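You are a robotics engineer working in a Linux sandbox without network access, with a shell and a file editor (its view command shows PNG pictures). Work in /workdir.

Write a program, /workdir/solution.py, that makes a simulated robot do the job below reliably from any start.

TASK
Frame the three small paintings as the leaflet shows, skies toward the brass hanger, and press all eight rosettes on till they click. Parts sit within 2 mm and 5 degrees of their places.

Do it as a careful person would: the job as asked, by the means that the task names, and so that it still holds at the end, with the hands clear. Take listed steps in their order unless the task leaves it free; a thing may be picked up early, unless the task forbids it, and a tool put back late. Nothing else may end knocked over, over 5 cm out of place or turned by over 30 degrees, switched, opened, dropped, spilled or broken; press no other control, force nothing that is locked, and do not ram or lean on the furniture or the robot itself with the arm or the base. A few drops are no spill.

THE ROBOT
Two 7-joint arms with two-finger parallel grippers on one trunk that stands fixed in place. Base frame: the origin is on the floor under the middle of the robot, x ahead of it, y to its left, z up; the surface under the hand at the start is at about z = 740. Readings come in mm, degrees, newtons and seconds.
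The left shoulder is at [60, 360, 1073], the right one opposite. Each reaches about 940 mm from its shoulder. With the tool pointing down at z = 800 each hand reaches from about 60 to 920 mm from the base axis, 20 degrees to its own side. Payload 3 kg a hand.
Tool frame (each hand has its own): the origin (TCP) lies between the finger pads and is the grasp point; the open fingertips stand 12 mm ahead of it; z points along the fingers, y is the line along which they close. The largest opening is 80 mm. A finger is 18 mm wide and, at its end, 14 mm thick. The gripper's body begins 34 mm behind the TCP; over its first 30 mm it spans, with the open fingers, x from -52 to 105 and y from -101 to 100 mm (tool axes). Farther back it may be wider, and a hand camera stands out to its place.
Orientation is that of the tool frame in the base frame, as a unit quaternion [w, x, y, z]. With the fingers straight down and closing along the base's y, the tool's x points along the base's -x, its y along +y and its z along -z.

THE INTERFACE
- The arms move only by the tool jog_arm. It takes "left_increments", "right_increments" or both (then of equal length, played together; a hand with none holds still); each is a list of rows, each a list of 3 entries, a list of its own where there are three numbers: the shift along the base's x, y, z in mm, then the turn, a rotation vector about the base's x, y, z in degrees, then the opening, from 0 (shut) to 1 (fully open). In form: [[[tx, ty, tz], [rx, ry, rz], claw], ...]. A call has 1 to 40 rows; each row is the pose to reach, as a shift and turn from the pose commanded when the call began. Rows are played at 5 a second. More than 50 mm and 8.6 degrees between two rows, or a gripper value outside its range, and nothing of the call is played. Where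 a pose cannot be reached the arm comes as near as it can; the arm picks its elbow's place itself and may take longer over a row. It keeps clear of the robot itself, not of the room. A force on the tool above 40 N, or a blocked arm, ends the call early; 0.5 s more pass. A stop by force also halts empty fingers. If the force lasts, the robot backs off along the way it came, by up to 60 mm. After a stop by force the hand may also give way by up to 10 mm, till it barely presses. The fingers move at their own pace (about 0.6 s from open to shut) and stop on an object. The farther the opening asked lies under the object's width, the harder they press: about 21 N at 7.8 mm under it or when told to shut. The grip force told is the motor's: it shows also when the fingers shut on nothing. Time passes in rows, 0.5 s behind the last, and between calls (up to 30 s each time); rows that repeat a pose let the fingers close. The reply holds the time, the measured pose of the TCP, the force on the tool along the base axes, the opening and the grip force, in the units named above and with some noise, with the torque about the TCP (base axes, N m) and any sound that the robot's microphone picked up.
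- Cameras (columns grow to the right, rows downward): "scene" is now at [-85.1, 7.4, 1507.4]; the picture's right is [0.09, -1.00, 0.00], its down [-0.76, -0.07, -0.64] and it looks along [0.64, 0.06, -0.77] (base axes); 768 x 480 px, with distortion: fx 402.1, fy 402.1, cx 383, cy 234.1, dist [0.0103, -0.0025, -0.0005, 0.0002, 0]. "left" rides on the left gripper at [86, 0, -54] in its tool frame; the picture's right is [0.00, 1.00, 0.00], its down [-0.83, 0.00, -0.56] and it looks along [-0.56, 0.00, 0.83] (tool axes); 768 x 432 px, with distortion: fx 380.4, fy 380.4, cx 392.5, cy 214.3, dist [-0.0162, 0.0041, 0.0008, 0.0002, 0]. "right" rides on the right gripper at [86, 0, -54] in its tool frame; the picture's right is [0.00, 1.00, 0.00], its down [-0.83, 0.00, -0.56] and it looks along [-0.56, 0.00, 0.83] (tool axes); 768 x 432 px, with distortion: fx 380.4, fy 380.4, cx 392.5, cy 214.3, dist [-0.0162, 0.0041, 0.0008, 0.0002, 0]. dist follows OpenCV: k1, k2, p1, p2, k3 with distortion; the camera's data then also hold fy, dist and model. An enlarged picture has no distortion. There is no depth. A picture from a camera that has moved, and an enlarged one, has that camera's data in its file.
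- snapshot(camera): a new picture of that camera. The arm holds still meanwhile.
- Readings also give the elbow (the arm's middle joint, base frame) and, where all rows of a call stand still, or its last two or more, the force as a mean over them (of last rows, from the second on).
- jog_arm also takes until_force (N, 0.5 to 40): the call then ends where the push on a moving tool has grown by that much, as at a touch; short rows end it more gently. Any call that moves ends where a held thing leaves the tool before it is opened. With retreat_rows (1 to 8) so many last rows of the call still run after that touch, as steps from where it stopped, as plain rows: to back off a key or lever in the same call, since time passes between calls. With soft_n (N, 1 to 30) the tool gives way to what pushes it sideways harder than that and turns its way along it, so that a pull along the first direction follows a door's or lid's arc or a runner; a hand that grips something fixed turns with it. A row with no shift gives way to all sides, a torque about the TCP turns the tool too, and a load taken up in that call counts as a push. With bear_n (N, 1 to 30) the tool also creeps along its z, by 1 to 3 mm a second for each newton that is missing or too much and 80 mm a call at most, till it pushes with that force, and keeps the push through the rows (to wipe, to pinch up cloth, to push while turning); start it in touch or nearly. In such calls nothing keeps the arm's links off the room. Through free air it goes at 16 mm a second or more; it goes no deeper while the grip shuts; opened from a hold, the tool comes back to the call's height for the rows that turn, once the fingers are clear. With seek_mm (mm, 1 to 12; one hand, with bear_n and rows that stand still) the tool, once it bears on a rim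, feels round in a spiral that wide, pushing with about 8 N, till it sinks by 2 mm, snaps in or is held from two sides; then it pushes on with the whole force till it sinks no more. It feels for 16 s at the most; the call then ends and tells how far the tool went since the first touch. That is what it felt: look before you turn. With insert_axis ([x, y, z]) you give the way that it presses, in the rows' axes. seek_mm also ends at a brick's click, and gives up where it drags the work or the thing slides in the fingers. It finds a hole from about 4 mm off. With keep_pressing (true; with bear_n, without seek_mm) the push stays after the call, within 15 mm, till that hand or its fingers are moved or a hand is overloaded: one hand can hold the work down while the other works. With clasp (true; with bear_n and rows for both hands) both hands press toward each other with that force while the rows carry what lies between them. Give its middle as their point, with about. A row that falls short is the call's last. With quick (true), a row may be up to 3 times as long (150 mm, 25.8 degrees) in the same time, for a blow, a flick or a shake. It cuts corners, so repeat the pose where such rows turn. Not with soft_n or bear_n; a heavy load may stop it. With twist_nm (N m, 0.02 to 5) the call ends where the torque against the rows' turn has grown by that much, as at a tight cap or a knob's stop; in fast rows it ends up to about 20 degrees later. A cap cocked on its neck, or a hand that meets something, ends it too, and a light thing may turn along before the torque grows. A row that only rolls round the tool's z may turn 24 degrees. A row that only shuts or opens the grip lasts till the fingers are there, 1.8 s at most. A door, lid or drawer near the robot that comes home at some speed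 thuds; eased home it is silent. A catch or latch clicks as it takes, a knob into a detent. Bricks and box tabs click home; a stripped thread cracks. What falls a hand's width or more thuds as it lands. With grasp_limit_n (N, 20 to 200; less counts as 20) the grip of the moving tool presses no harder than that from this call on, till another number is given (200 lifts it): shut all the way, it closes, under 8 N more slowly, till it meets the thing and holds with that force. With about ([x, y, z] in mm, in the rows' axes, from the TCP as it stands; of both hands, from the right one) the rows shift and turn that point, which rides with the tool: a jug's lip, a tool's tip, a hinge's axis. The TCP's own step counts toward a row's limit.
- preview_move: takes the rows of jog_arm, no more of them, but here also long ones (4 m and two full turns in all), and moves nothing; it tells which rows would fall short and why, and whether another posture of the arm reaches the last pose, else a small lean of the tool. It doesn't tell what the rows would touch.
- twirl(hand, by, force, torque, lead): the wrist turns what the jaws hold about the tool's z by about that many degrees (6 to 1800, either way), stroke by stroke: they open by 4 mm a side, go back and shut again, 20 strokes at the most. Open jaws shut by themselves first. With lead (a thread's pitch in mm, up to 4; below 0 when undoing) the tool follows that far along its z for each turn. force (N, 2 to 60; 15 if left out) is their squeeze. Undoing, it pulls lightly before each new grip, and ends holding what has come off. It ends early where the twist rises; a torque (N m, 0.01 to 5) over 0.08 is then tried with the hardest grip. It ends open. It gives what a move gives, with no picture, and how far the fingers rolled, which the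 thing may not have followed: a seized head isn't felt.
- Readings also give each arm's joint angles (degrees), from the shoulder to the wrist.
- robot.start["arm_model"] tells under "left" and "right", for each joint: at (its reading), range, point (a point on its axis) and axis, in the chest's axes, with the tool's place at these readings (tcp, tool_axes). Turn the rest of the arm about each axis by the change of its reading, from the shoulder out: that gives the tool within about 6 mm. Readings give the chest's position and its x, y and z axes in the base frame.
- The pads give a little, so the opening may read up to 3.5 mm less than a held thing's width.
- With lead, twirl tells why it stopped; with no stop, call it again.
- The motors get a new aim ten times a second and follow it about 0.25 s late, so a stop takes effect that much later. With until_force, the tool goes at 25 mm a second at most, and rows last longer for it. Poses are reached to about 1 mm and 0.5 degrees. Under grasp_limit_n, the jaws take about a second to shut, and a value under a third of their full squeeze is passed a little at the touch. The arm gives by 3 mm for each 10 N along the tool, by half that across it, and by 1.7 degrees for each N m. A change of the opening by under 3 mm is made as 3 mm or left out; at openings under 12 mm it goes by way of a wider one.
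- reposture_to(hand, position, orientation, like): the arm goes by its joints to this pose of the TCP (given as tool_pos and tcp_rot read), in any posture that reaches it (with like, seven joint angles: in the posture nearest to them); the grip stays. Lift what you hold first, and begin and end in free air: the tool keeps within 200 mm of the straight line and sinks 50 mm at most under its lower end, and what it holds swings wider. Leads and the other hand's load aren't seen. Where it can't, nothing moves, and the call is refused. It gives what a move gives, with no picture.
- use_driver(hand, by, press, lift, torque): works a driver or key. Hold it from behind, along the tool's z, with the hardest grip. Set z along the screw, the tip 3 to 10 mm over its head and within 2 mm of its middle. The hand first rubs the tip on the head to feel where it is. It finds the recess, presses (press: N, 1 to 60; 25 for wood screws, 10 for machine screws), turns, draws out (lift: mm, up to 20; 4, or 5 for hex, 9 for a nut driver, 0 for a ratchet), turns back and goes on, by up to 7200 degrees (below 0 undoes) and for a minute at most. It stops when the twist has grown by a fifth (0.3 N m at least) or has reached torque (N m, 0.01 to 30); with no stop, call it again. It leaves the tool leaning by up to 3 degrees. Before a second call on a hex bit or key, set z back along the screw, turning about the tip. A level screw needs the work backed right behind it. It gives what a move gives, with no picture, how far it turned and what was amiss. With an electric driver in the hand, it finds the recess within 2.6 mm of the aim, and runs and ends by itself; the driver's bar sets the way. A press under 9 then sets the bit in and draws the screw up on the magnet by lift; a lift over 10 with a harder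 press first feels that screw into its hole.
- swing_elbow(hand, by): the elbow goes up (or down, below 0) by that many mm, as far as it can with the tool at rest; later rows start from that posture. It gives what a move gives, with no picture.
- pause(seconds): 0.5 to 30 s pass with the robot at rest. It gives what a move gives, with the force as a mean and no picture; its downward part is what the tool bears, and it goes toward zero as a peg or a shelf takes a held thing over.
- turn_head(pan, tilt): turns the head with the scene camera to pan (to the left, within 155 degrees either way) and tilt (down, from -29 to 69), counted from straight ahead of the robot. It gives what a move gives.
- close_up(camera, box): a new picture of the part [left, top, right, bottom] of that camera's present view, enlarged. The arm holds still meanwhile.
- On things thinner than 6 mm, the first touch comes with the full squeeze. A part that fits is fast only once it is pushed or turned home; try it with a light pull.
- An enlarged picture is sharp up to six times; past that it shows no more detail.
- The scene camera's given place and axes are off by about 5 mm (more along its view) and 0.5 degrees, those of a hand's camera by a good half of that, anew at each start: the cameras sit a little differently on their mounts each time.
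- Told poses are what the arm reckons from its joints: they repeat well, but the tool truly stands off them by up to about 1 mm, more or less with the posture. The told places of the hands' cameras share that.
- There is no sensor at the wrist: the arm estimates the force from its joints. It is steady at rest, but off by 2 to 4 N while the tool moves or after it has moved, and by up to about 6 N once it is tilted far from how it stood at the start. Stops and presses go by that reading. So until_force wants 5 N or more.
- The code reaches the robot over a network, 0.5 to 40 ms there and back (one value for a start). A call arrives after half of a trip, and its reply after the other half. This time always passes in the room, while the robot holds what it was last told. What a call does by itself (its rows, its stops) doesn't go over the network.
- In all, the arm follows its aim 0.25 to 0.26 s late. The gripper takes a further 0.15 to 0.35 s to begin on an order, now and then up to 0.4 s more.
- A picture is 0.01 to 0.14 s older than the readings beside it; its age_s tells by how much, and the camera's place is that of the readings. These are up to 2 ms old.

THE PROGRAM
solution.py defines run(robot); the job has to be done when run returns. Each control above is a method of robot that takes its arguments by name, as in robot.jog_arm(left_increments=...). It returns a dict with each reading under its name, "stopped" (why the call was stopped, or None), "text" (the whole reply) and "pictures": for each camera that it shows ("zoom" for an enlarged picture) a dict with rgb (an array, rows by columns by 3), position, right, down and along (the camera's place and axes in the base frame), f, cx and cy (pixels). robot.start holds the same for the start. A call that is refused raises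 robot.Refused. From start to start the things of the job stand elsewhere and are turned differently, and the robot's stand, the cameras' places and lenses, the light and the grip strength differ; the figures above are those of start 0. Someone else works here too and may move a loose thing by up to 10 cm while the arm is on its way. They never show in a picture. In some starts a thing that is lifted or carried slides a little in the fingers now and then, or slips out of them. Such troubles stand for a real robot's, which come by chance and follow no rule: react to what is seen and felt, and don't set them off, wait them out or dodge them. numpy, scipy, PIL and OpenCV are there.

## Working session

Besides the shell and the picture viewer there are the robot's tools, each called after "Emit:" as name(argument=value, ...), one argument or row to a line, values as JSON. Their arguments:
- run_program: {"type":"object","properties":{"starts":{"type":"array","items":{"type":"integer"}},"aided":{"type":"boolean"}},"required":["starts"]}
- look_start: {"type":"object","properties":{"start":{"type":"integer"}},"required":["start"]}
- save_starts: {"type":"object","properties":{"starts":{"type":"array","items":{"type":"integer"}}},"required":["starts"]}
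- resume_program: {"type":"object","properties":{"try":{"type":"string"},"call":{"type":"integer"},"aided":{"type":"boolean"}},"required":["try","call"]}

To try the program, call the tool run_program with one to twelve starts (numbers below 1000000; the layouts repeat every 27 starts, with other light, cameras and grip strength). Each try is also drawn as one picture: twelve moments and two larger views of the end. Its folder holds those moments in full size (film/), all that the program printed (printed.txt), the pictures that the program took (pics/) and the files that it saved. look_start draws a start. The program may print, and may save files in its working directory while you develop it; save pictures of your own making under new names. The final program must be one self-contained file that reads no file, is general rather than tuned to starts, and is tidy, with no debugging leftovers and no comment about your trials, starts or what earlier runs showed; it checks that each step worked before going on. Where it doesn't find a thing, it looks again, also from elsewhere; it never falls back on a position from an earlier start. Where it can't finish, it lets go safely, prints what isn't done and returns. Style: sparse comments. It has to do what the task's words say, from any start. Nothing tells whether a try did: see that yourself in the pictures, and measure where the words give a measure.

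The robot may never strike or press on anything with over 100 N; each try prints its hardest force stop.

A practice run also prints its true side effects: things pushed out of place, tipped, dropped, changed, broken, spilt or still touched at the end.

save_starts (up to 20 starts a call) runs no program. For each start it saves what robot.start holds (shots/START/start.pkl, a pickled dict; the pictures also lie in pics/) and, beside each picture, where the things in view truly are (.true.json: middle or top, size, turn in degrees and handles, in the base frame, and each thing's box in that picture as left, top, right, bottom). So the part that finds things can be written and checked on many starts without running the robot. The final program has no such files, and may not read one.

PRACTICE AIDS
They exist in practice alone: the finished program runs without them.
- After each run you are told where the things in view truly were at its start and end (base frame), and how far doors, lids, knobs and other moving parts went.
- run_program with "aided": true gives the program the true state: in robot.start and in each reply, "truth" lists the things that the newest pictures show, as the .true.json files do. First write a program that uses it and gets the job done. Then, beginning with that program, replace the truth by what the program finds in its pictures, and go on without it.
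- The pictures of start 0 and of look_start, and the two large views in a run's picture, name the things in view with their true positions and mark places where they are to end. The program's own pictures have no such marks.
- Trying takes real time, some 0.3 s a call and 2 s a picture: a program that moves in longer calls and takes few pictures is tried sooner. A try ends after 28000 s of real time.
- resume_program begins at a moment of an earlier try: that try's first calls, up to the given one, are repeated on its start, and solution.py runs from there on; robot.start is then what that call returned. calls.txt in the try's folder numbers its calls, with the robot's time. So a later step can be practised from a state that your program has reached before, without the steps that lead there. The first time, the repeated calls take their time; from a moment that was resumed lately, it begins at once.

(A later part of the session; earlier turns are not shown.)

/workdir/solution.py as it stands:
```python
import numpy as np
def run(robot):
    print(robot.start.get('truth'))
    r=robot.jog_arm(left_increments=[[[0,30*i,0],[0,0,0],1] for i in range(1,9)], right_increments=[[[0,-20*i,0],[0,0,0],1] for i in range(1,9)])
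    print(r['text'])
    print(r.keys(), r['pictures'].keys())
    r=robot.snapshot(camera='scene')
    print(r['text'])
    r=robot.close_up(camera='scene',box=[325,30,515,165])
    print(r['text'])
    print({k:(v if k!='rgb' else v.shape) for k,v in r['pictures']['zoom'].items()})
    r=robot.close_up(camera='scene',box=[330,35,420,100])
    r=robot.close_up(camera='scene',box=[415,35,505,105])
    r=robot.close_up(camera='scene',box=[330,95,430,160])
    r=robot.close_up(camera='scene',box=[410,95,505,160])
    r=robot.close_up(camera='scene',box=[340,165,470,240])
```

View /workdir/tmp/a.png

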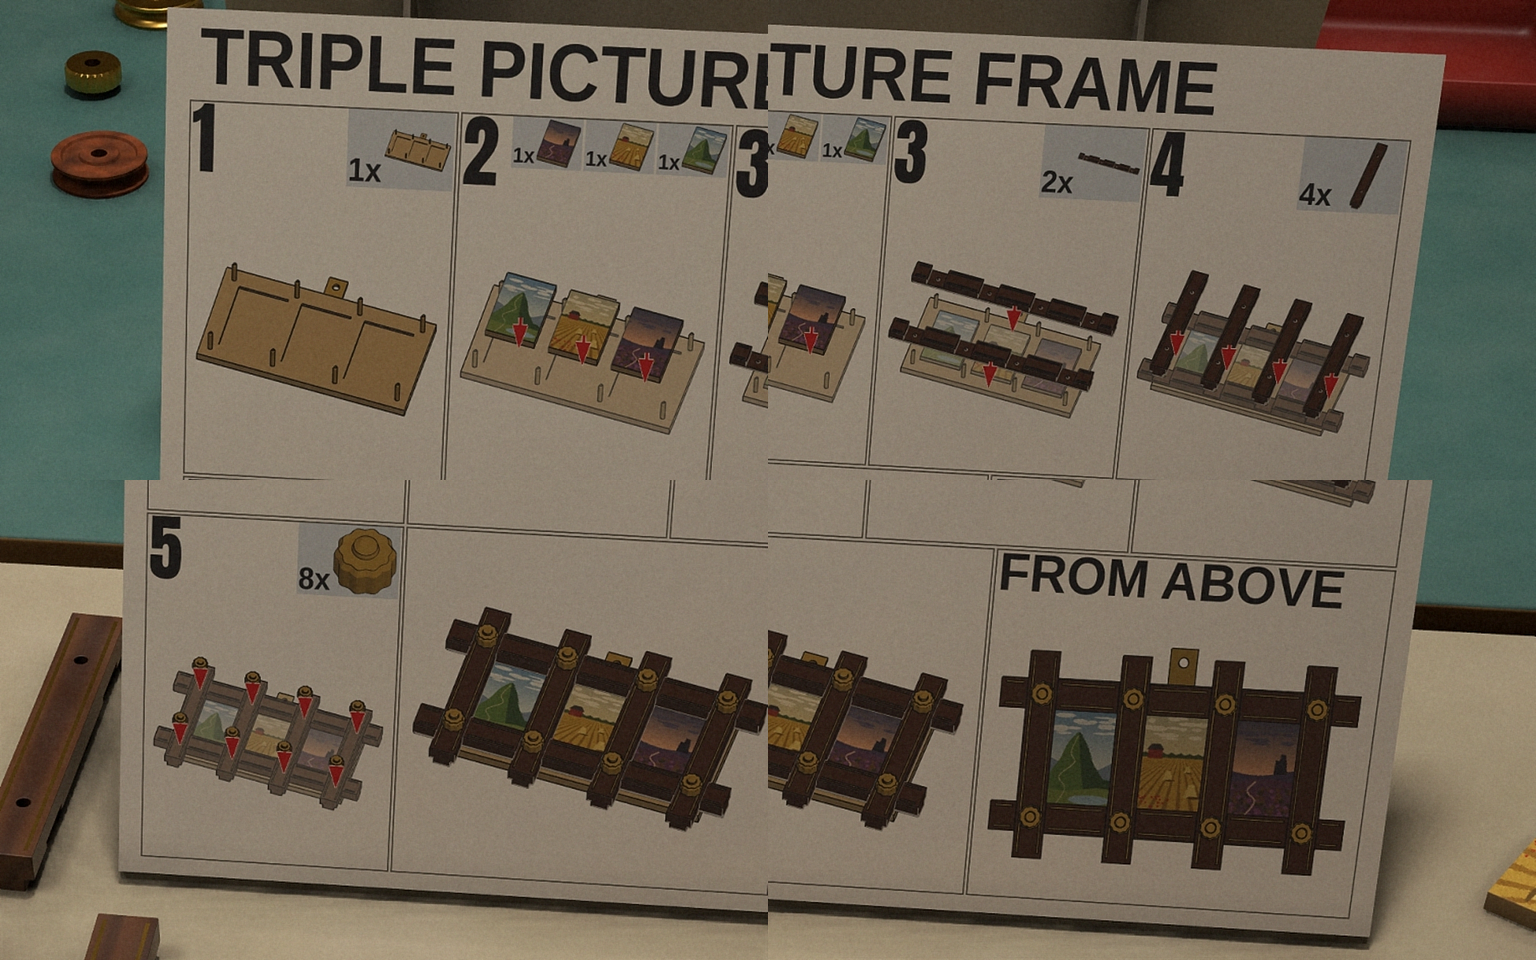

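View /workdir/runs/003_start0/pics/008_zoom.png

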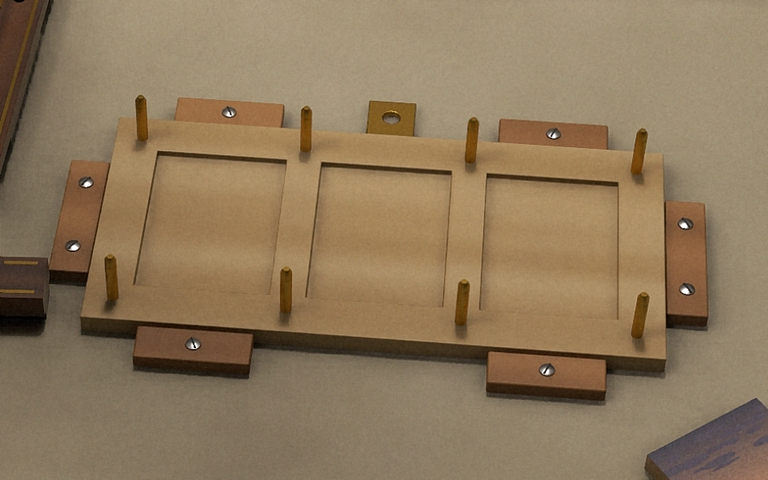

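View /workdir/runs/003_start0/film.png

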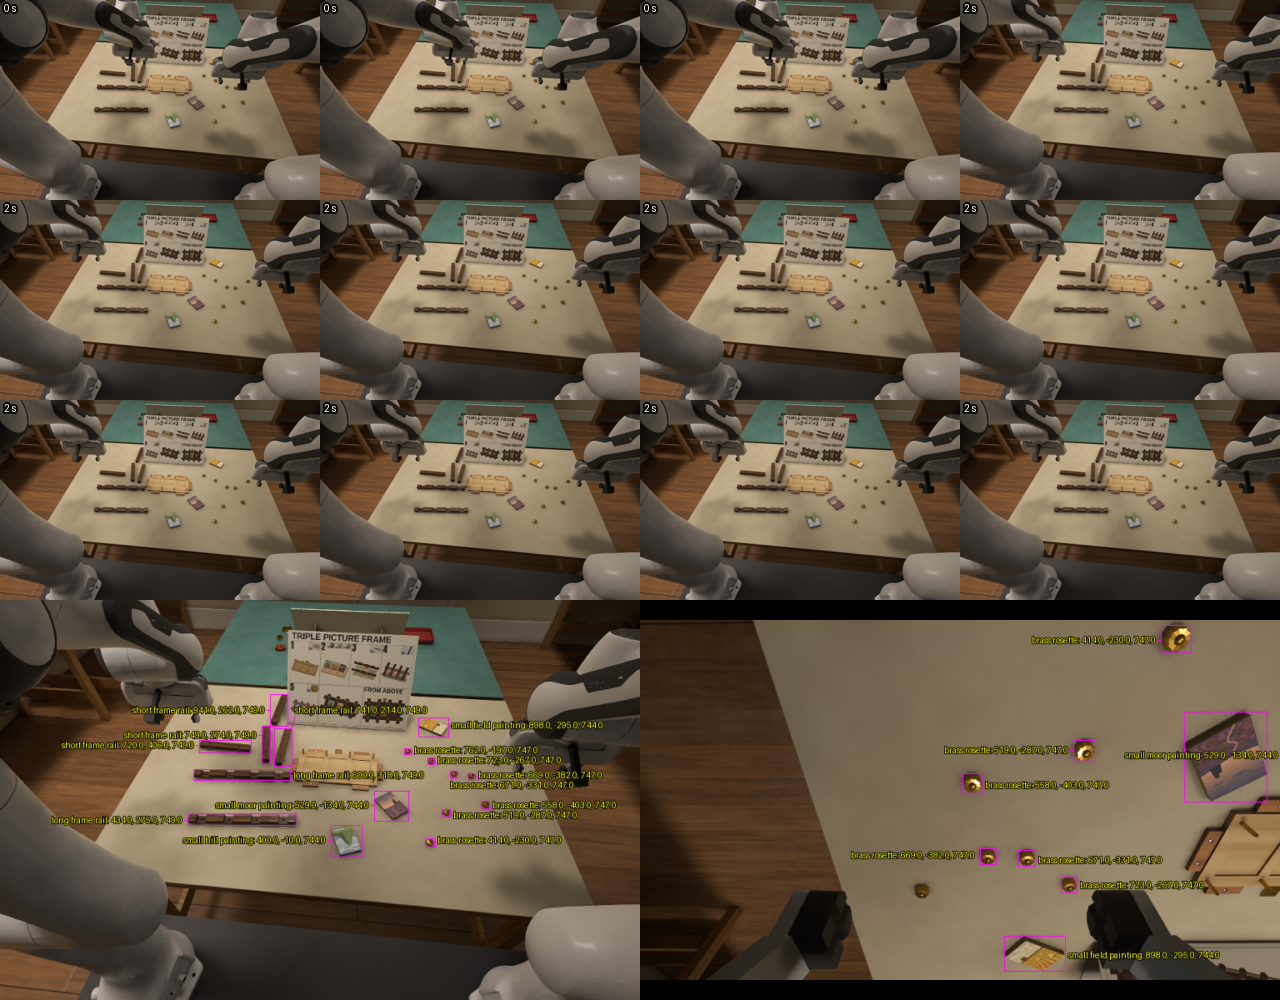

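```bash
cd /workdir; python3 -c "
import pickle, numpy as np, cv2, json
def ortho(p,x0,x1,y0,y1,s,z=745):
    X,Y=np.meshgrid(np.arange(x1,x0,-s),np.arange(y1,y0,-s),indexing='ij')
    P=np.stack([X,Y,np.full(X.shape,z)],-1)-p['position']
    a=P@p['right']/(P@p['along']); b=P@p['down']/(P@p['along'])
    return cv2.remap(p['rgb'],(a*p['f']+p['cx']).astype('f4'),(b*p['f']+p['cy']).astype('f4'),cv2.INTER_CUBIC)
ims=[]
for i in range(27):
    s=pickle.load(open(f'shots/{i}/start.pkl','rb'))
    im=ortho(s['pictures']['scene'],150,1150,-700,800,3.9)[:,:,::-1].copy()
    cv2.putText(im,str(i),(10,30),0,1,(0,255,255),2)
    ims.append(im)
ims.append(ims[0]*0)
cv2.imwrite('tmp/a.png',np.vstack([np.hstack(ims[j:j+4]) for j in range(0,28,4)]))
for i in range(27):
    out=[]
    seen={}
    for c in ('scene','left','right'):
        for t in json.load(open(f'shots/{i}/pics/000_{c}.true.json'))['things']:
            seen[(t['name'],tuple(t['centre']))]=t
    for (n,c),t in seen.items():
        dl=np.hypot(c[0]-60,c[1]-360); dr=np.hypot(c[0]-60,c[1]+360)
        d=dl if 'rail' in n else dr
        if d>760: out.append(f\"{n.split()[0 if 'rail' in n else 1]} {c[:2]} {t['yaw']} L{dl:.0f} R{dr:.0f}\")
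    print(i,out)
"
```

```text
0 ['field (898.0, -295.0) 149.0 L1064 R841', 'short (941.0, 262.0) -4.0 L886 R1078']
1 ['hill (868.0, -358.0) 98.0 L1081 R808', 'short (821.0, 356.0) 7.0 L761 R1045']
2 ['hill (877.0, -354.0) -84.0 L1085 R817', 'short (864.0, 437.0) 134.0 L808 R1132', 'rosette (816.0, -29.0) -156.0 L850 R825']
3 ['rosette (874.0, -314.0) -162.0 L1057 R815', 'rosette (902.0, -231.0) 169.0 L1029 R852', 'rosette (812.0, 148.0) -173.0 L781 R908']
4 ['hill (855.0, -315.0) 170.0 L1043 R796', 'short (860.0, 523.0) 10.0 L816 R1192', 'short (871.0, 411.0) -10.0 L813 R1119', 'rosette (780.0, 91.0) 171.0 L769 R850']
5 ['short (824.0, 669.0) -163.0 L824 R1282', 'rosette (794.0, 57.0) -133.0 L794 R844', 'rosette (807.0, -164.0) -159.0 L912 R772', 'rosette (898.0, -183.0) -132.0 L999 R856']
6 ['field (918.0, -364.0) 128.0 L1123 R858', 'short (896.0, 322.0) -146.0 L837 R1079']
7 ['short (798.0, 632.0) -174.0 L787 R1236', 'rosette (815.0, 49.0) 117.0 L817 R859', 'rosette (836.0, -133.0) -177.0 L919 R809']
8 ['rosette (800.0, -31.0) -49.0 L837 R810', 'rosette (904.0, -229.0) -26.0 L1029 R854']
9 ['field (853.0, -362.0) -167.0 L1072 R793', 'short (838.0, 182.0) 84.0 L798 R948', 'rosette (788.0, 52.0) 44.0 L790 R836']
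10 ['short (874.0, 378.0) 7.0 L814 R1099', 'rosette (838.0, -60.0) -49.0 L884 R834']
11 ['rosette (835.0, -445.0) -177.0 L1117 R780', 'rosette (796.0, -82.0) -107.0 L859 R787']
12 ['short (891.0, 481.0) 3.0 L840 R1182', 'rosette (906.0, -265.0) 173.0 L1052 R851', 'rosette (826.0, -184.0) 173.0 L940 R786', 'rosette (824.0, -329.0) 27.0 L1029 R765']
13 ['short (838.0, 299.0) 2.0 L780 R1020', 'rosette (845.0, -306.0) -27.0 L1029 R787', 'rosette (908.0, -212.0) -97.0 L1023 R861']
14 ['short (875.0, 480.0) 1.0 L824 R1170']
15 ['moor (870.0, -235.0) -132.0 L1005 R820', 'short (827.0, 340.0) 8.0 L767 R1038', 'short (852.0, 533.0) 68.0 L811 R1194', 'rosette (821.0, 47.0) -7.0 L823 R863']
16 ['rosette (861.0, -376.0) 38.0 L1088 R801', 'rosette (819.0, -47.0) -19.0 L861 R821', 'rosette (848.0, -252.0) -124.0 L998 R795']
17 ['rosette (892.0, -308.0) 42.0 L1067 R834']
18 []
19 ['short (853.0, 269.0) -6.0 L798 R1012', 'short (872.0, 380.0) 13.0 L812 R1099', 'rosette (791.0, 50.0) -11.0 L794 R838', 'rosette (794.0, -113.0) 60.0 L873 R774']
20 ['short (835.0, 512.0) -20.0 L790 R1167']
21 ['long (859.0, 404.0) 177.0 L800 R1105', 'short (818.0, 541.0) 4.0 L779 R1177', 'short (901.0, 473.0) -8.0 L849 R1184', 'rosette (834.0, -59.0) -150.0 L880 R830', 'rosette (827.0, -167.0) -12.0 L931 R791']
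22 ['moor (906.0, -322.0) 163.0 L1087 R847', 'short (856.0, -31.0) -95.0 L887 R861', 'short (811.0, 534.0) -112.0 L771 R1168', 'rosette (869.0, -213.0) 14.0 L991 R822']
23 ['field (796.0, -70.0) 2.0 L852 R791', 'short (798.0, 574.0) -33.0 L768 R1190', 'short (867.0, 444.0) -156.0 L811 R1139', 'rosette (795.0, 115.0) 45.0 L775 R875']
24 ['rosette (779.0, 57.0) 6.0 L780 R831']
25 ['rosette (808.0, -224.0) -156.0 L949 R760', 'rosette (814.0, -494.0) 178.0 L1139 R766']
26 ['short (819.0, 561.0) 170.0 L785 R1193', 'rosette (815.0, -183.0) 180.0 L930 R775', 'rosette (873.0, -283.0) -107.0 L1037 R817']
```

View /workdir/tmp/a.png

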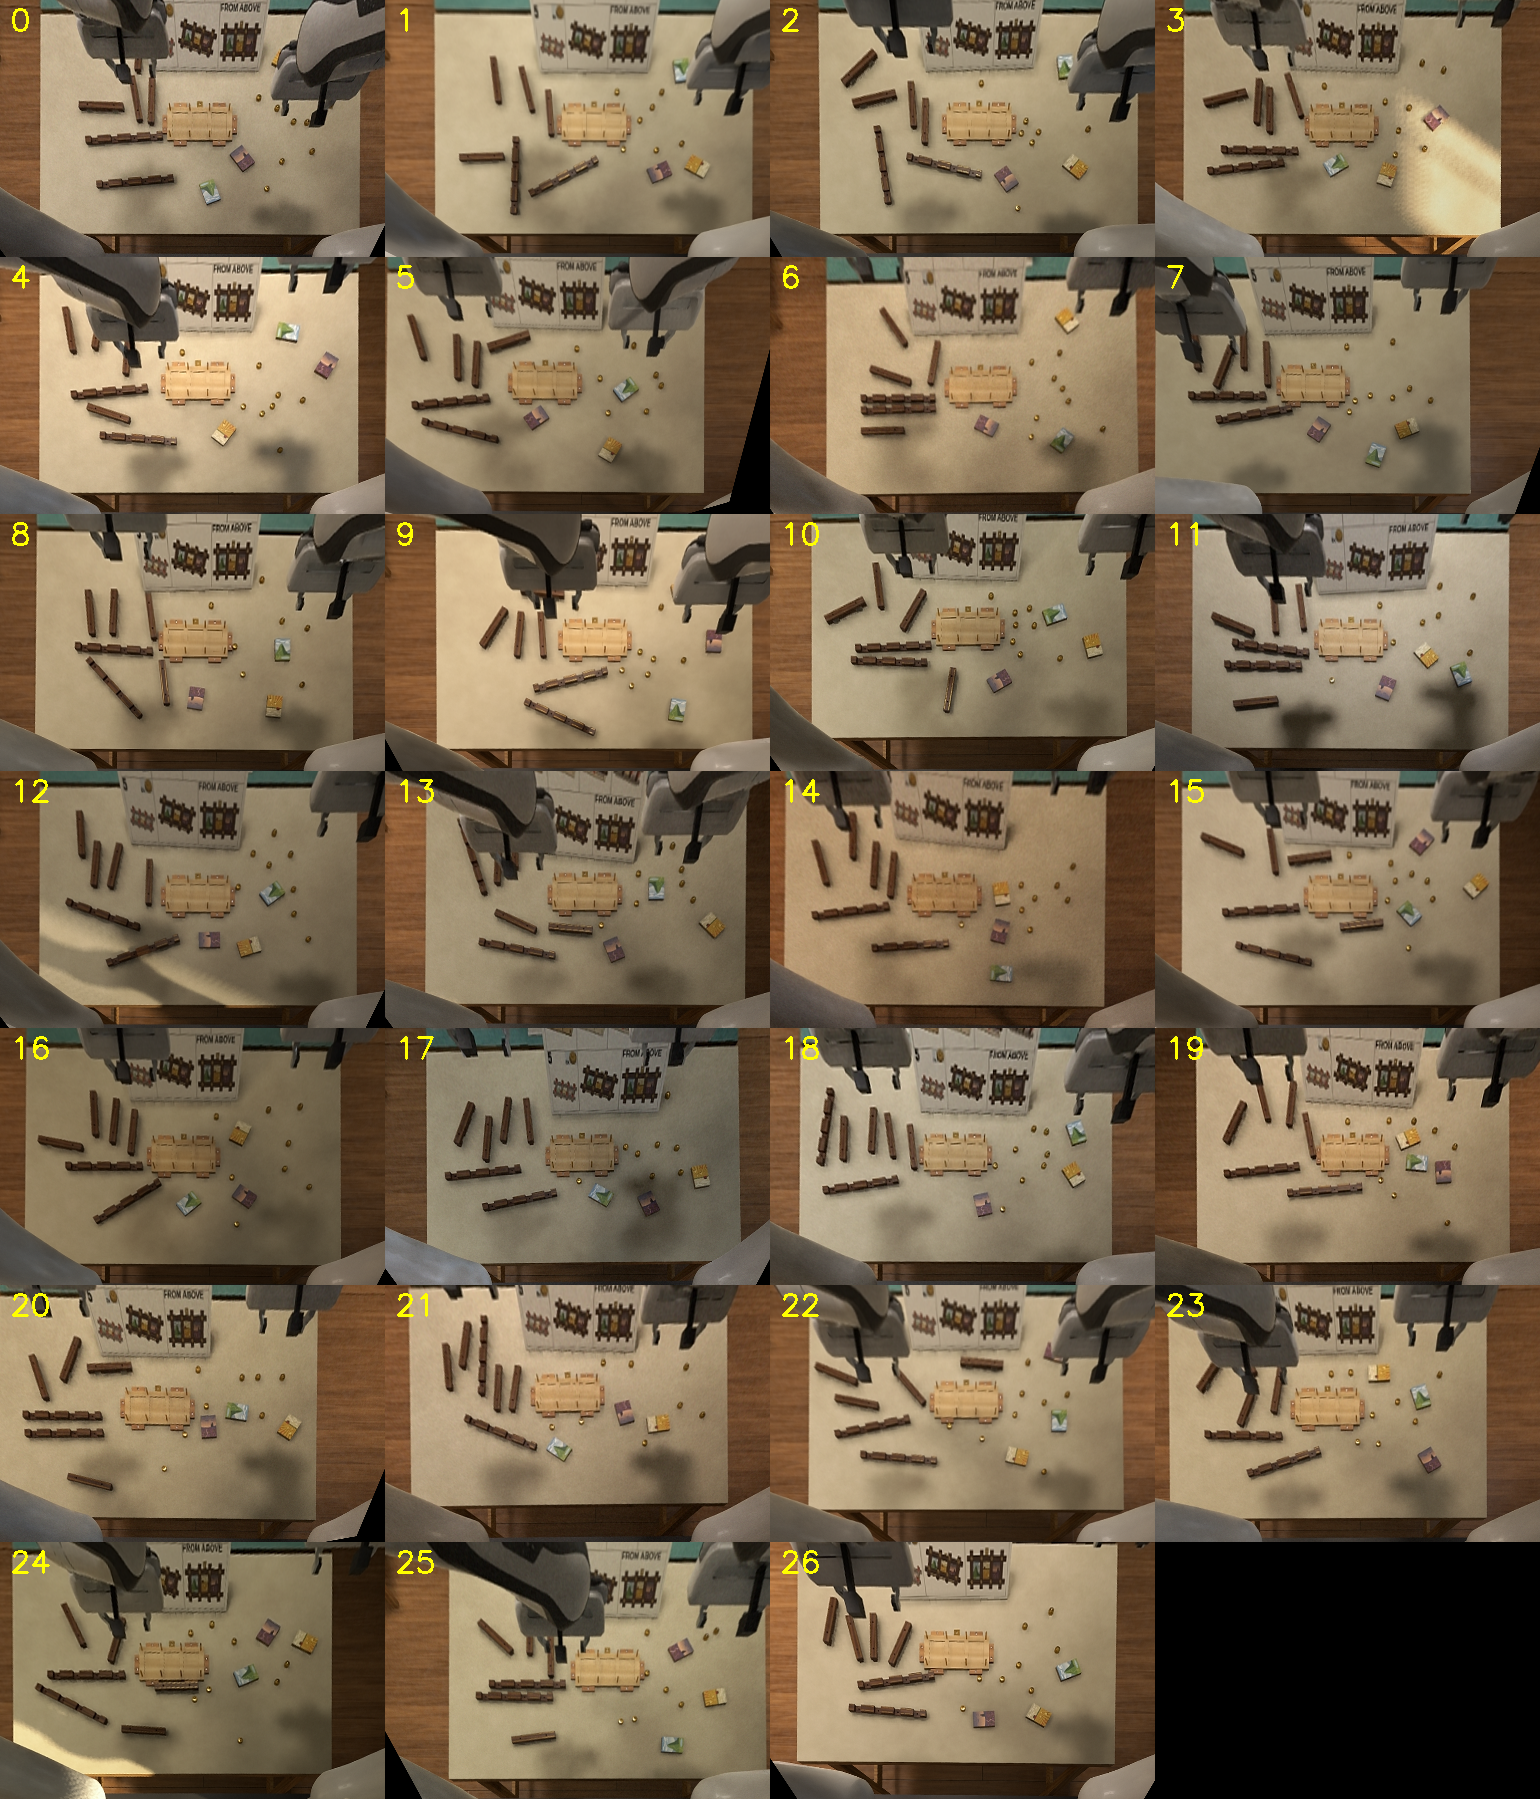

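```bash
cd /workdir; mkdir -p dev; cat > dev/base.py <<'E'
import numpy as np, cv2, pickle
from scipy.spatial.transform import Rotation as Rot
def rot(v): return Rot.from_rotvec(np.radians(v)).as_matrix()
DOWN=np.diag([-1.,1,-1])
def down(yaw,tilt=0): return rot([0,0,yaw])@rot([0,-tilt,0])@DOWN
class Bot:
    def __init__(s,robot):
        s.r=robot; s.last=robot.start; s.claw={'left':1,'right':1}
    def pose(s,h):
        q=s.last[h+'_tcp_rot']
        return np.array(s.last[h+'_tool_pos'],float),Rot.from_quat([*q[1:],q[0]]).as_matrix()
    def move(s,h,p,R=None,claw=None,step=40,hold=0,**kw):
        p0,R0=s.pose(h)
        if claw is not None: s.claw[h]=claw
        d=np.array(p,float)-p0
        w=np.zeros(3) if R is None else np.degrees(Rot.from_matrix(R@R0.T).as_rotvec())
        n=int(max(1,np.ceil(np.linalg.norm(d)/step),np.ceil(np.linalg.norm(w)/8)))
        rows=[[(d*i/n).tolist(),(w*i/n).tolist(),s.claw[h]] for i in list(range(1,n+1))+[n]*hold]
        s.last=s.r.jog_arm(**{h+'_increments':rows},**kw)
        p1,R1=s.pose(h)
        print(h,'to',np.round(p,1),'err',np.round(p1-p,1),'rot',None if R is None else np.round(np.degrees(Rot.from_matrix(R1@R.T).as_rotvec()),2),'F',s.last[h+'_force'],'w',s.last[h+'_gripper_width'],s.last[h+'_finger_force'],'stop',s.last['stopped'],'t',s.last['time'])
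        return s.last
    def aim(s,h,target,dist,yaw,tilt=0):
        R=down(yaw,tilt)
        cam=np.array(target)-dist*(R@[-.5618,0,.8272])
        s.move(h,cam-R@[86,0,-54],R,hold=2)
    def snap(s,h): return s.r.snapshot(camera=h)['pictures'][h]
    def zoom(s,h,c,k):
        w,hh=384/k,216/k
        return s.r.close_up(camera=h,box=[c[0]-w,c[1]-hh,c[0]+w,c[1]+hh])['pictures']['zoom']
E
cat dev/base.py > solution.py; cat >> solution.py <<'E'
def run(robot):
    b=Bot(robot)
    b.move('left',[500,400,980])
    for yaw,tilt,dist in ((0,-34,260),(0,0,260),(90,0,300),(-60,0,260)):
        b.aim('right',[662,20,755],dist,yaw,tilt)
        b.snap('right')
        b.zoom('right',[290,180],2); b.zoom('right',[490,180],2)
    for tgt in ([414,-230,747],[529,-134,749],[400,-10,749]):
        b.aim('right',tgt,170,0,-34)
        b.snap('right'); b.zoom('right',[392,214],2 if tgt[2]>748 else 5)
    b.move('right',[414,-230,900],down(0))
    b.aim('right',[414,-230,747],140,0,25)
    b.snap('right'); b.zoom('right',[392,214],5)
    b.move('right',[450,-350,950],down(0))
    for tgt,yaw,tilt,dist in (([434,275,755],0,-34,230),([434,275,755],0,15,230),([720,406,755],0,-34,200),([720,406,755],0,25,200),([720,406,755],-70,10,230)):
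        b.aim('left',tgt,dist,yaw,tilt)
        b.snap('left'); b.zoom('left',[290,214],2); b.zoom('left',[490,214],2)
    print(b.last['text'])
E
```

```text
(no output)
```

Emit:
run_program(
  starts=[0],
)

```text
start 0: the program ran to its end; ended at 44 s after 51 calls; force stops 0; side effects: none; picture: runs/004_start0/film.png
truly, at the start (base frame, mm): small hill painting middle [400.0, -10.0, 744.0], turned 111.0 degrees; small field painting middle [898.0, -295.0, 744.0], turned 149.0 degrees; small moor painting middle [529.0, -134.0, 744.0], turned -52.0 degrees; long frame rail middle [434.0, 275.0, 749.0], turned 95.0 degrees; long frame rail middle [600.0, 318.0, 749.0], turned -86.0 degrees; short frame rail middle [741.0, 214.0, 749.0], turned -1.0 degrees; short frame rail middle [749.0, 274.0, 749.0], turned 10.0 degrees; short frame rail middle [941.0, 262.0, 749.0], turned -4.0 degrees; short frame rail middle [720.0, 406.0, 749.0], turned 88.0 degrees; brass rosette middle [723.0, -267.0, 747.0], turned 98.0 degrees; brass rosette middle [414.0, -230.0, 747.0], turned -108.0 degrees; brass rosette middle [671.0, -331.0, 747.0], turned -93.0 degrees; brass rosette middle [558.0, -403.0, 747.0], turned -114.0 degrees; brass rosette middle [762.0, -197.0, 747.0], turned -132.0 degrees; brass rosette middle [669.0, -382.0, 747.0], turned -174.0 degrees; brass rosette middle [519.0, -287.0, 747.0], turned 67.0 degrees
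truly, at the end (base frame, mm): small hill painting middle [400.0, -10.0, 744.0], turned 111.0 degrees; small field painting middle [898.0, -295.0, 744.0], turned 149.0 degrees; small moor painting middle [529.0, -134.0, 744.0], turned -52.0 degrees; long frame rail middle [434.0, 275.0, 749.0], turned 95.0 degrees; long frame rail middle [600.0, 318.0, 749.0], turned -86.0 degrees; short frame rail middle [741.0, 214.0, 749.0], turned -1.0 degrees; short frame rail middle [749.0, 274.0, 749.0], turned 10.0 degrees; short frame rail middle [941.0, 262.0, 749.0], turned -4.0 degrees; short frame rail middle [720.0, 406.0, 749.0], turned 88.0 degrees; brass rosette middle [723.0, -267.0, 747.0], turned 98.0 degrees; brass rosette middle [414.0, -230.0, 747.0], turned -108.0 degrees; brass rosette middle [671.0, -331.0, 747.0], turned -93.0 degrees; brass rosette middle [558.0, -403.0, 747.0], turned -114.0 degrees; brass rosette middle [762.0, -197.0, 747.0], turned -132.0 degrees; brass rosette middle [669.0, -382.0, 747.0], turned -174.0 degrees; brass rosette middle [519.0, -287.0, 747.0], turned 67.0 degrees
34 -0.11] F [1.1, -0.1, -2.3] w 80.0 0.0 stop None t 6.6
right to [662.  -62.5 949.2] err [ 0.1 -0.2 -0.2] rot [-0.   -0.16  0.  ] F [0.2, 1.5, -2.2] w 80.0 0.1 stop None t 10.1
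right to [632.   72.  916.1] err [-0.3  0.8  0.2] rot [-0.14  0.21 -0.  ] F [-0.2, -1.0, -2.2] w 80.0 0.0 stop None t 14.9
right to [ 454.6 -230.   824.1] err [-0.5 -0.3 -0.4] rot [ 0.03 -0.39  0.11] F [0.1, 1.0, -1.8] w 80.0 0.0 stop None t 18.0
right to [ 569.6 -134.   826.1] err [ 0.4  0.3 -0.1] rot [0.07 0.08 0.22] F [-1.1, 1.6, -1.5] w 80.0 0.1 stop None t 19.8
right to [440.6 -10.  826.1] err [ 0.3 -0.7  0.3] rot [0.   0.08 0.  ] F [-1.4, 2.4, -1.6] w 80.0 0.1 stop None t 21.8
right to [ 414 -230  900] err [ 0.4  0.6 -0.3] rot [ 0.57  0.11 -0.11] F [-0.4, 0.9, -1.9] w 80.0 0.1 stop None t 23.6
right to [ 394.5 -230.   806.1] err [-0.2  0.   0.4] rot [-0.22  0.18 -0.05] F [0.3, -1.5, 0.6] w 80.0 0.0 stop None t 27.4
right to [ 450 -350  950] err [ 0.  -1.3  0.1] rot [ 0.   -0.46  0.  ] F [0.5, 1.9, -2.1] w 80.0 0.1 stop None t 29.2
left to [474.4 275.  892.1] err [ 0.1  0.  -0. ] rot [ 0.03 -0.17  0.11] F [-0.8, -0.4, 0.9] w 80.0 0.0 stop None t 31.1
left to [357.  275.  875.4] err [0.1 0.2 0.4] rot [ 0.13  0.3  -0.1 ] F [0.3, -0.4, 0.2] w 80.0 0.0 stop None t 34.9
left to [760.5 406.  862.1] err [-20.5  -6.1   0.6] rot [ 0.07 -2.79  0.22] F [-0.7, 1.4, 0.2] w 80.0 0.0 stop None t 38.1
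left to [649.  406.  844.9] err [-0.1 -0.7  0. ] rot [ 0.32  0.04 -0.4 ] F [0.4, -1.1, 0.9] w 80.0 0.0 stop None t 40.9
left to [697.4 468.2 881.7] err [ 0.  -0.3  0.2] rot [-0.01  0.23  0.34] F [-0.6, 0.1, 0.8] w 80.0 0.0 stop None t 43.7
time: 43.7
left_tool_pos: [697.4, 467.9, 881.9]
left_tcp_rot: [0.07, 0.569, 0.818, -0.051]
left_force: [-0.6, 0.1, 0.8]
left_mean force: [-0.68, -0.42, 0.32]
left_moment: [-0.04, 0.03, -0.05]
left_gripper_width: 80.0
left_finger_force: 0.0
left_joint angles: [-137.5, -57.5, 112.3, 101.5, 68.7, 69.8, -118.8]
left_elbow: [320.2, 225.2, 1217.0]
right_tool_pos: [449.8, -350.4, 949.9]
right_tcp_rot: [0.002, 0.0, 1.0, -0.001]
right_force: [1.4, -0.5, -2.9]
right_mean force: [1.42, -0.31, -3.0]
right_moment: [0.05, 0.23, -0.05]
right_gripper_width: 80.0
right_finger_force: 0.1
right_joint angles: [-64.8, -39.6, 69.4, 152.8, 47.3, 54.2, -33.1]
right_elbow: [52.8, -165.0, 1335.0]
left joints allow a turn about the tool's z of: [100.0, -240.0]
chest position: [0.2, -0.0, 1072.9]
chest axes: [[1.0, 0.0, 0.0], [0.0, 1.0, 0.0], [0.0, 0.0, 1.0]]
head pan, tilt: [5.4, 50.1]
```

```bash
cd /workdir; cat > dev/mont.py <<'E'
import sys,cv2,numpy as np,glob
# usage: mont.py run cols scale ids...
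run=glob.glob(f'runs/{sys.argv[1]}*')[0] if not sys.argv[1].startswith('runs') else sys.argv[1]
cols=int(sys.argv[2]); sc=float(sys.argv[3])
I=[]
for i in sys.argv[4:]:
    f=sorted(glob.glob(f'{run}/pics/{int(i):03d}_*.png'))[0]
    im=cv2.imread(f); im=cv2.copyMakeBorder(im,0,480-im.shape[0],0,0,0)
    cv2.putText(im,i,(5,25),0,.8,(0,255,255),2)
    I.append(cv2.resize(im,None,fx=sc,fy=sc,interpolation=cv2.INTER_AREA))
while len(I)%cols: I.append(I[0]*0)
cv2.imwrite('tmp/a.png',np.vstack([np.hstack(I[j:j+cols]) for j in range(0,len(I),cols)]))
E
ls runs/004_start0/pics/*.png | xargs -n1 basename | tr '\n' ' '; python3 dev/mont.py 004 2 1 3 4 7 9 11 15
```

```text
000_left.png 000_right.png 000_scene.png 003_right.png 004_zoom.png 005_zoom.png 008_right.png 009_zoom.png 010_zoom.png 012_right.png 013_zoom.png 014_zoom.png 017_right.png 018_zoom.png 019_zoom.png 021_right.png 022_zoom.png 024_right.png 025_zoom.png 028_right.png 029_zoom.png 033_right.png 034_zoom.png 037_left.png 038_zoom.png 039_zoom.png 042_left.png 043_zoom.png 044_zoom.png 046_left.png 047_zoom.png 048_zoom.png 051_left.png 052_zoom.png 053_zoom.png 055_left.png 056_zoom.png 057_zoom.png Traceback (most recent call last):
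  File "/workdir/dev/mont.py", line 7, in <module>
    f=sorted(glob.glob(f'{run}/pics/{int(i):03d}_*.png'))[0]
      ~~~~~~~~~~~~~~~~~~~~~~~~~~~~~~~~~~~~~~~~~~~~~~~~~~~^^^
IndexError: list index out of range
```

View /workdir/tmp/a.png

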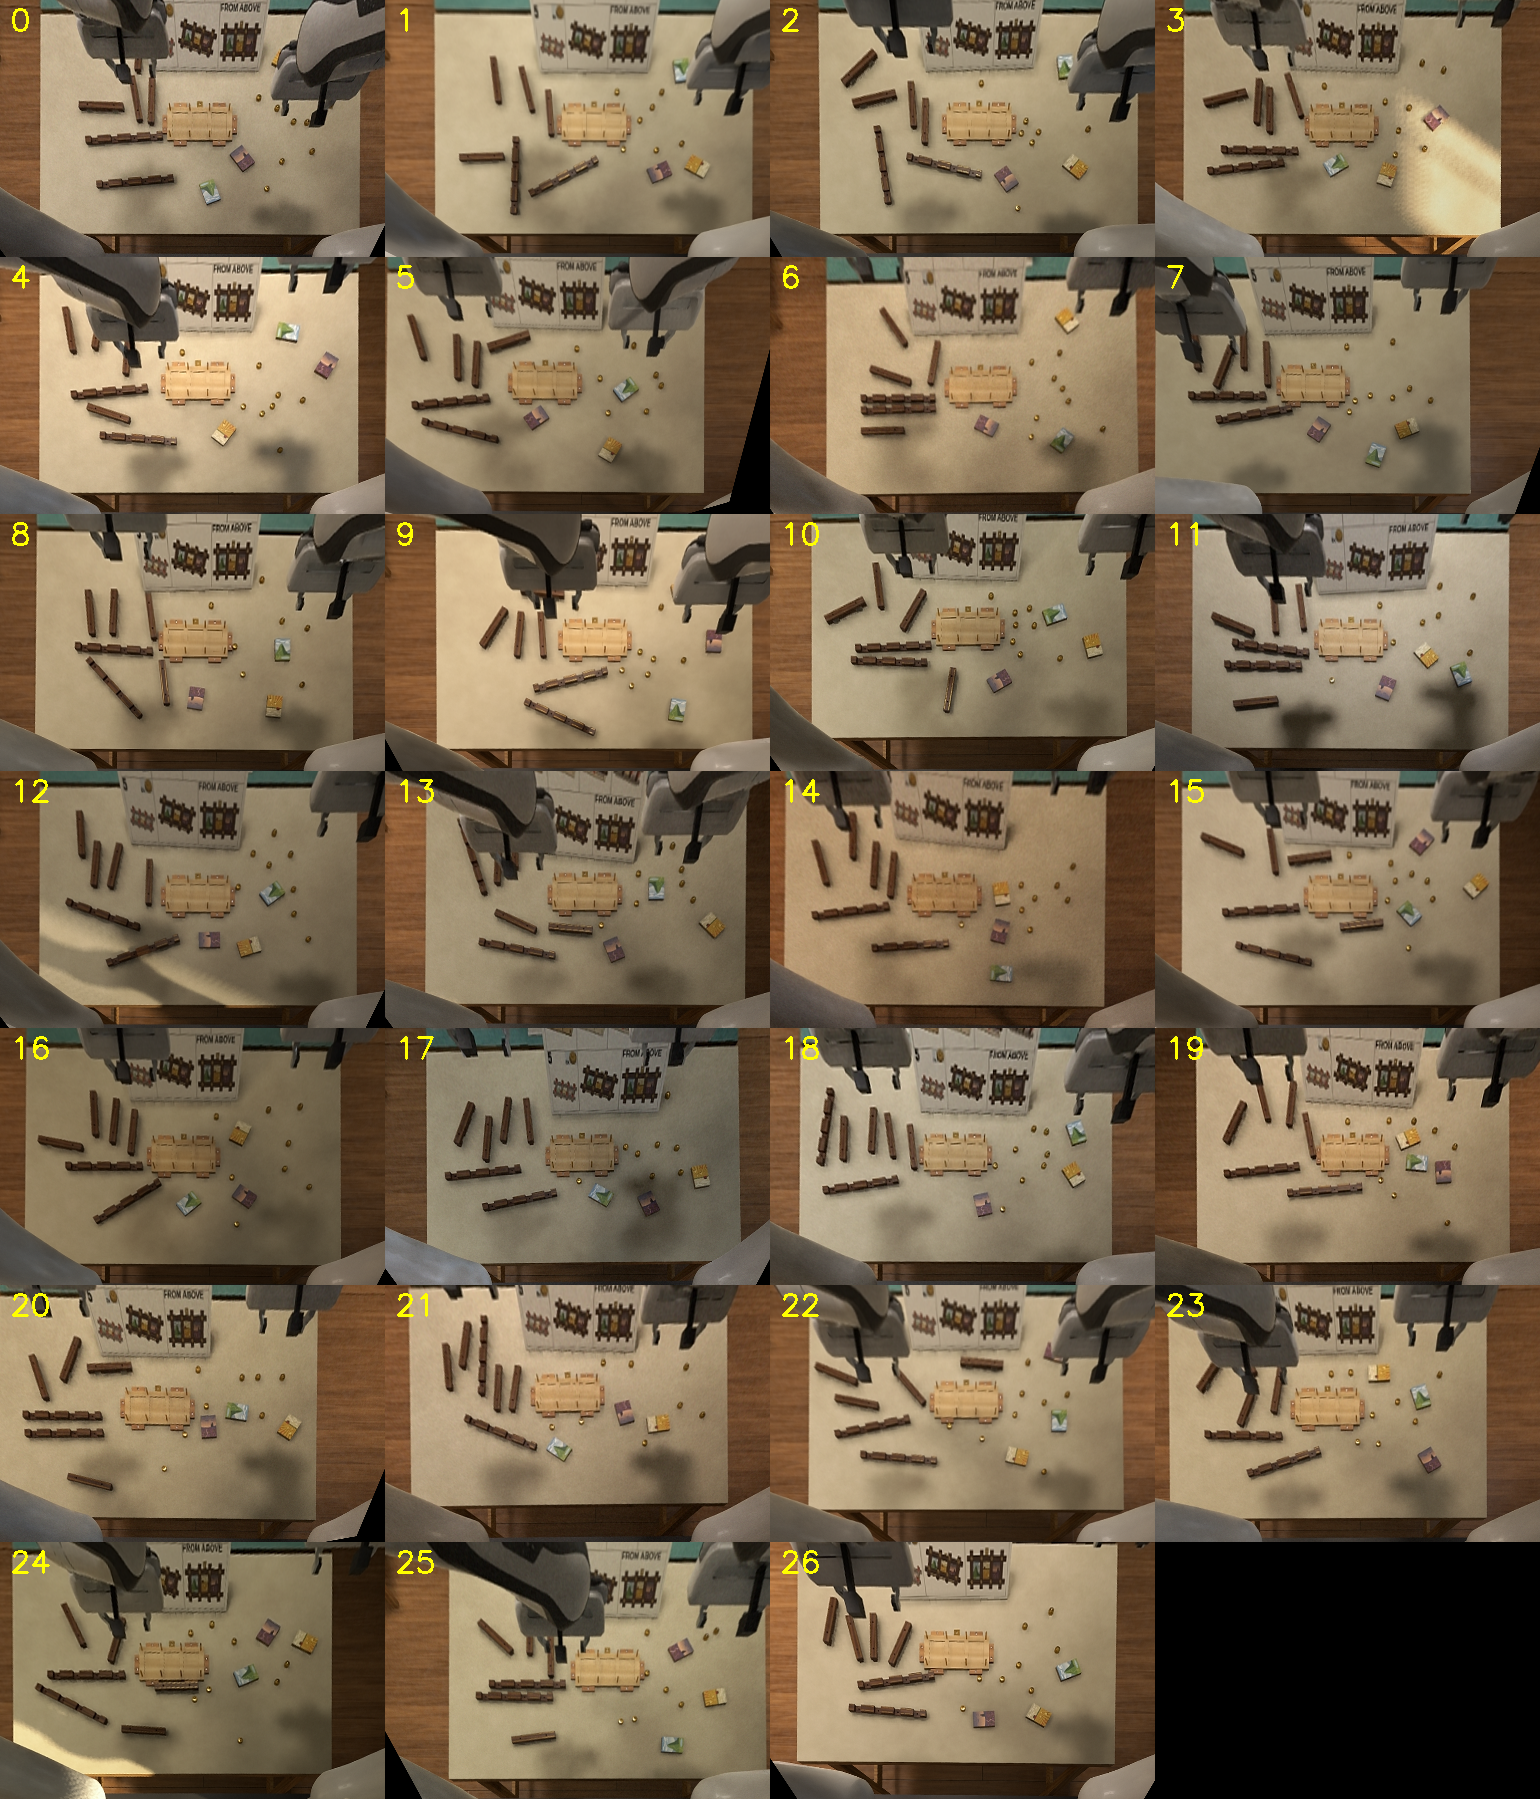

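```bash
cd /workdir; python3 dev/mont.py 004 2 1 3 4 8 10 12 17
```

```text
(no output)
```

View /workdir/tmp/a.png

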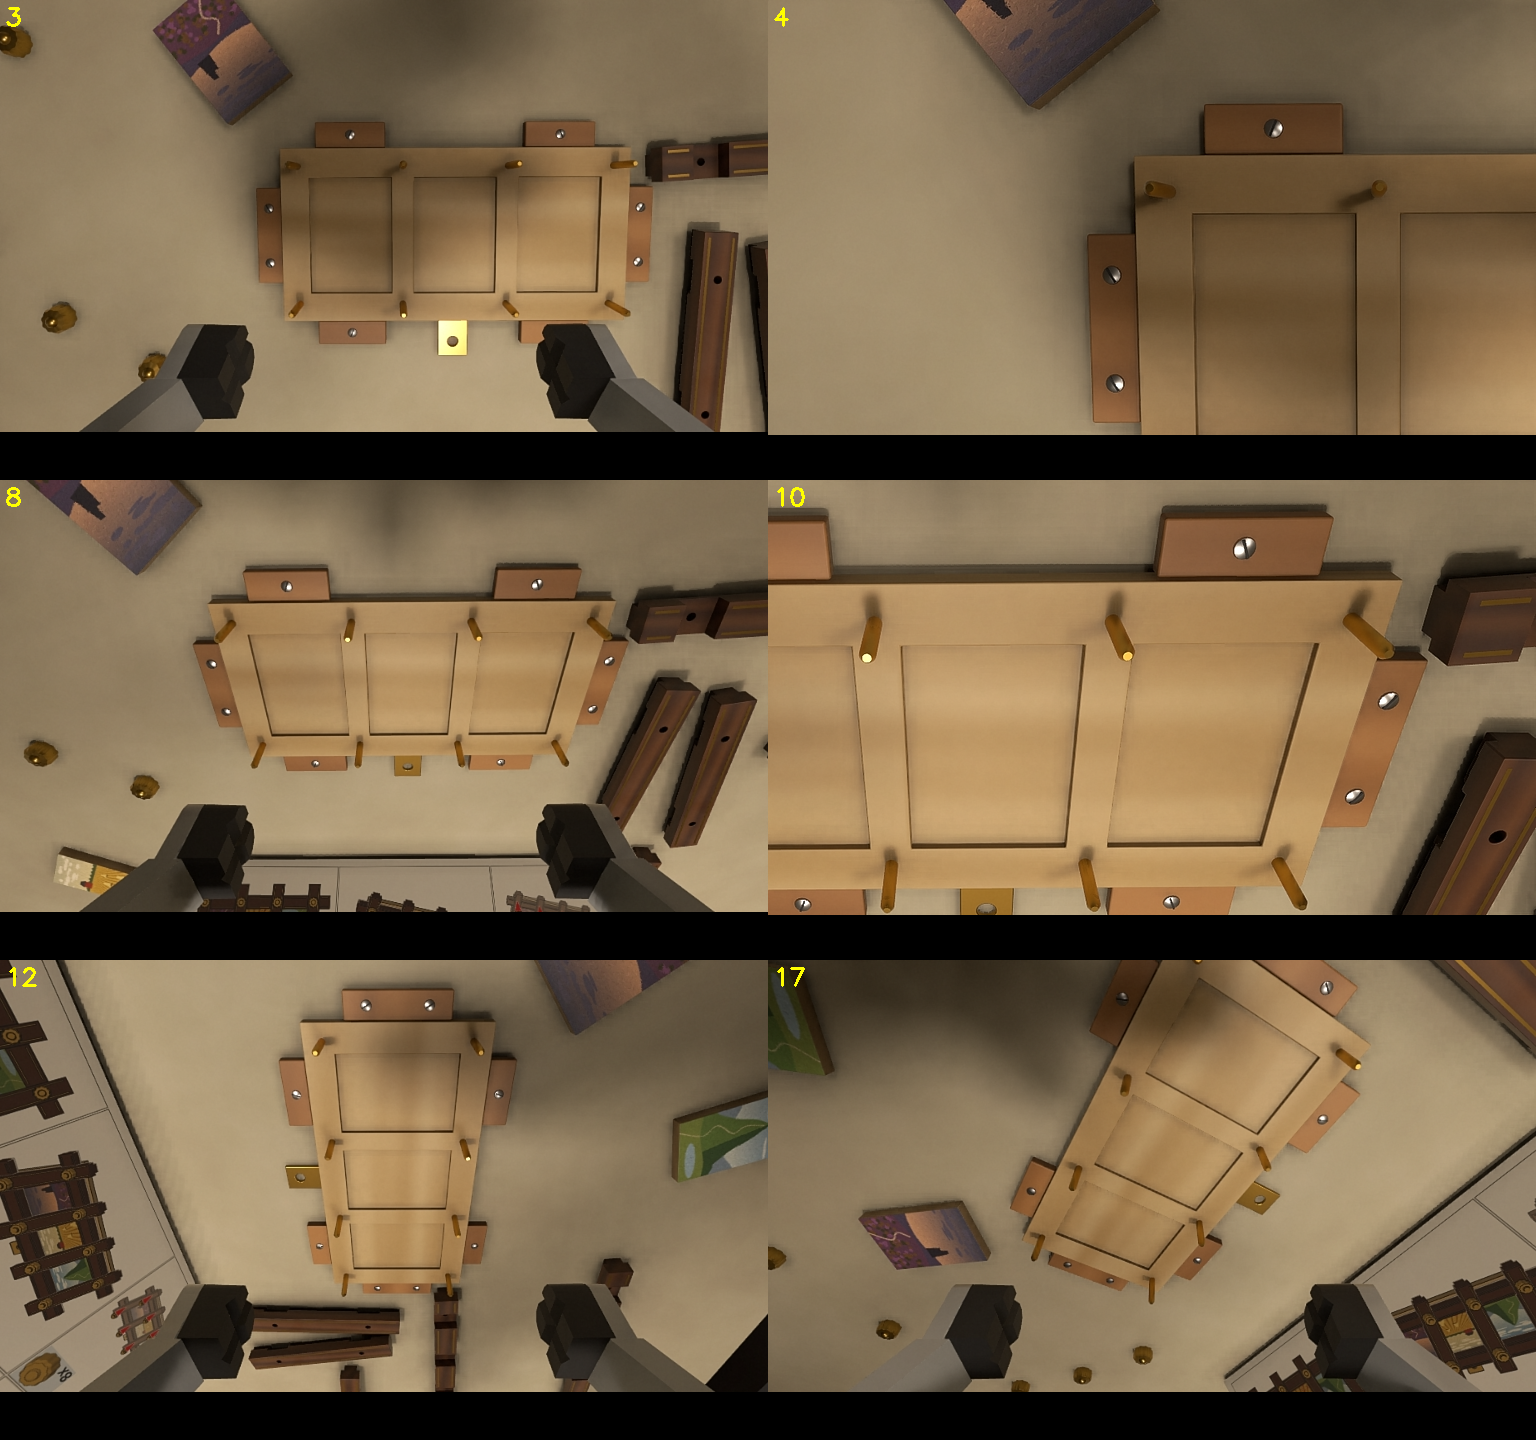

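```bash
cd /workdir; python3 dev/mont.py 004 2 1 22 34 25 29 39 43 47 53 56 42
```

```text
(no output)
```

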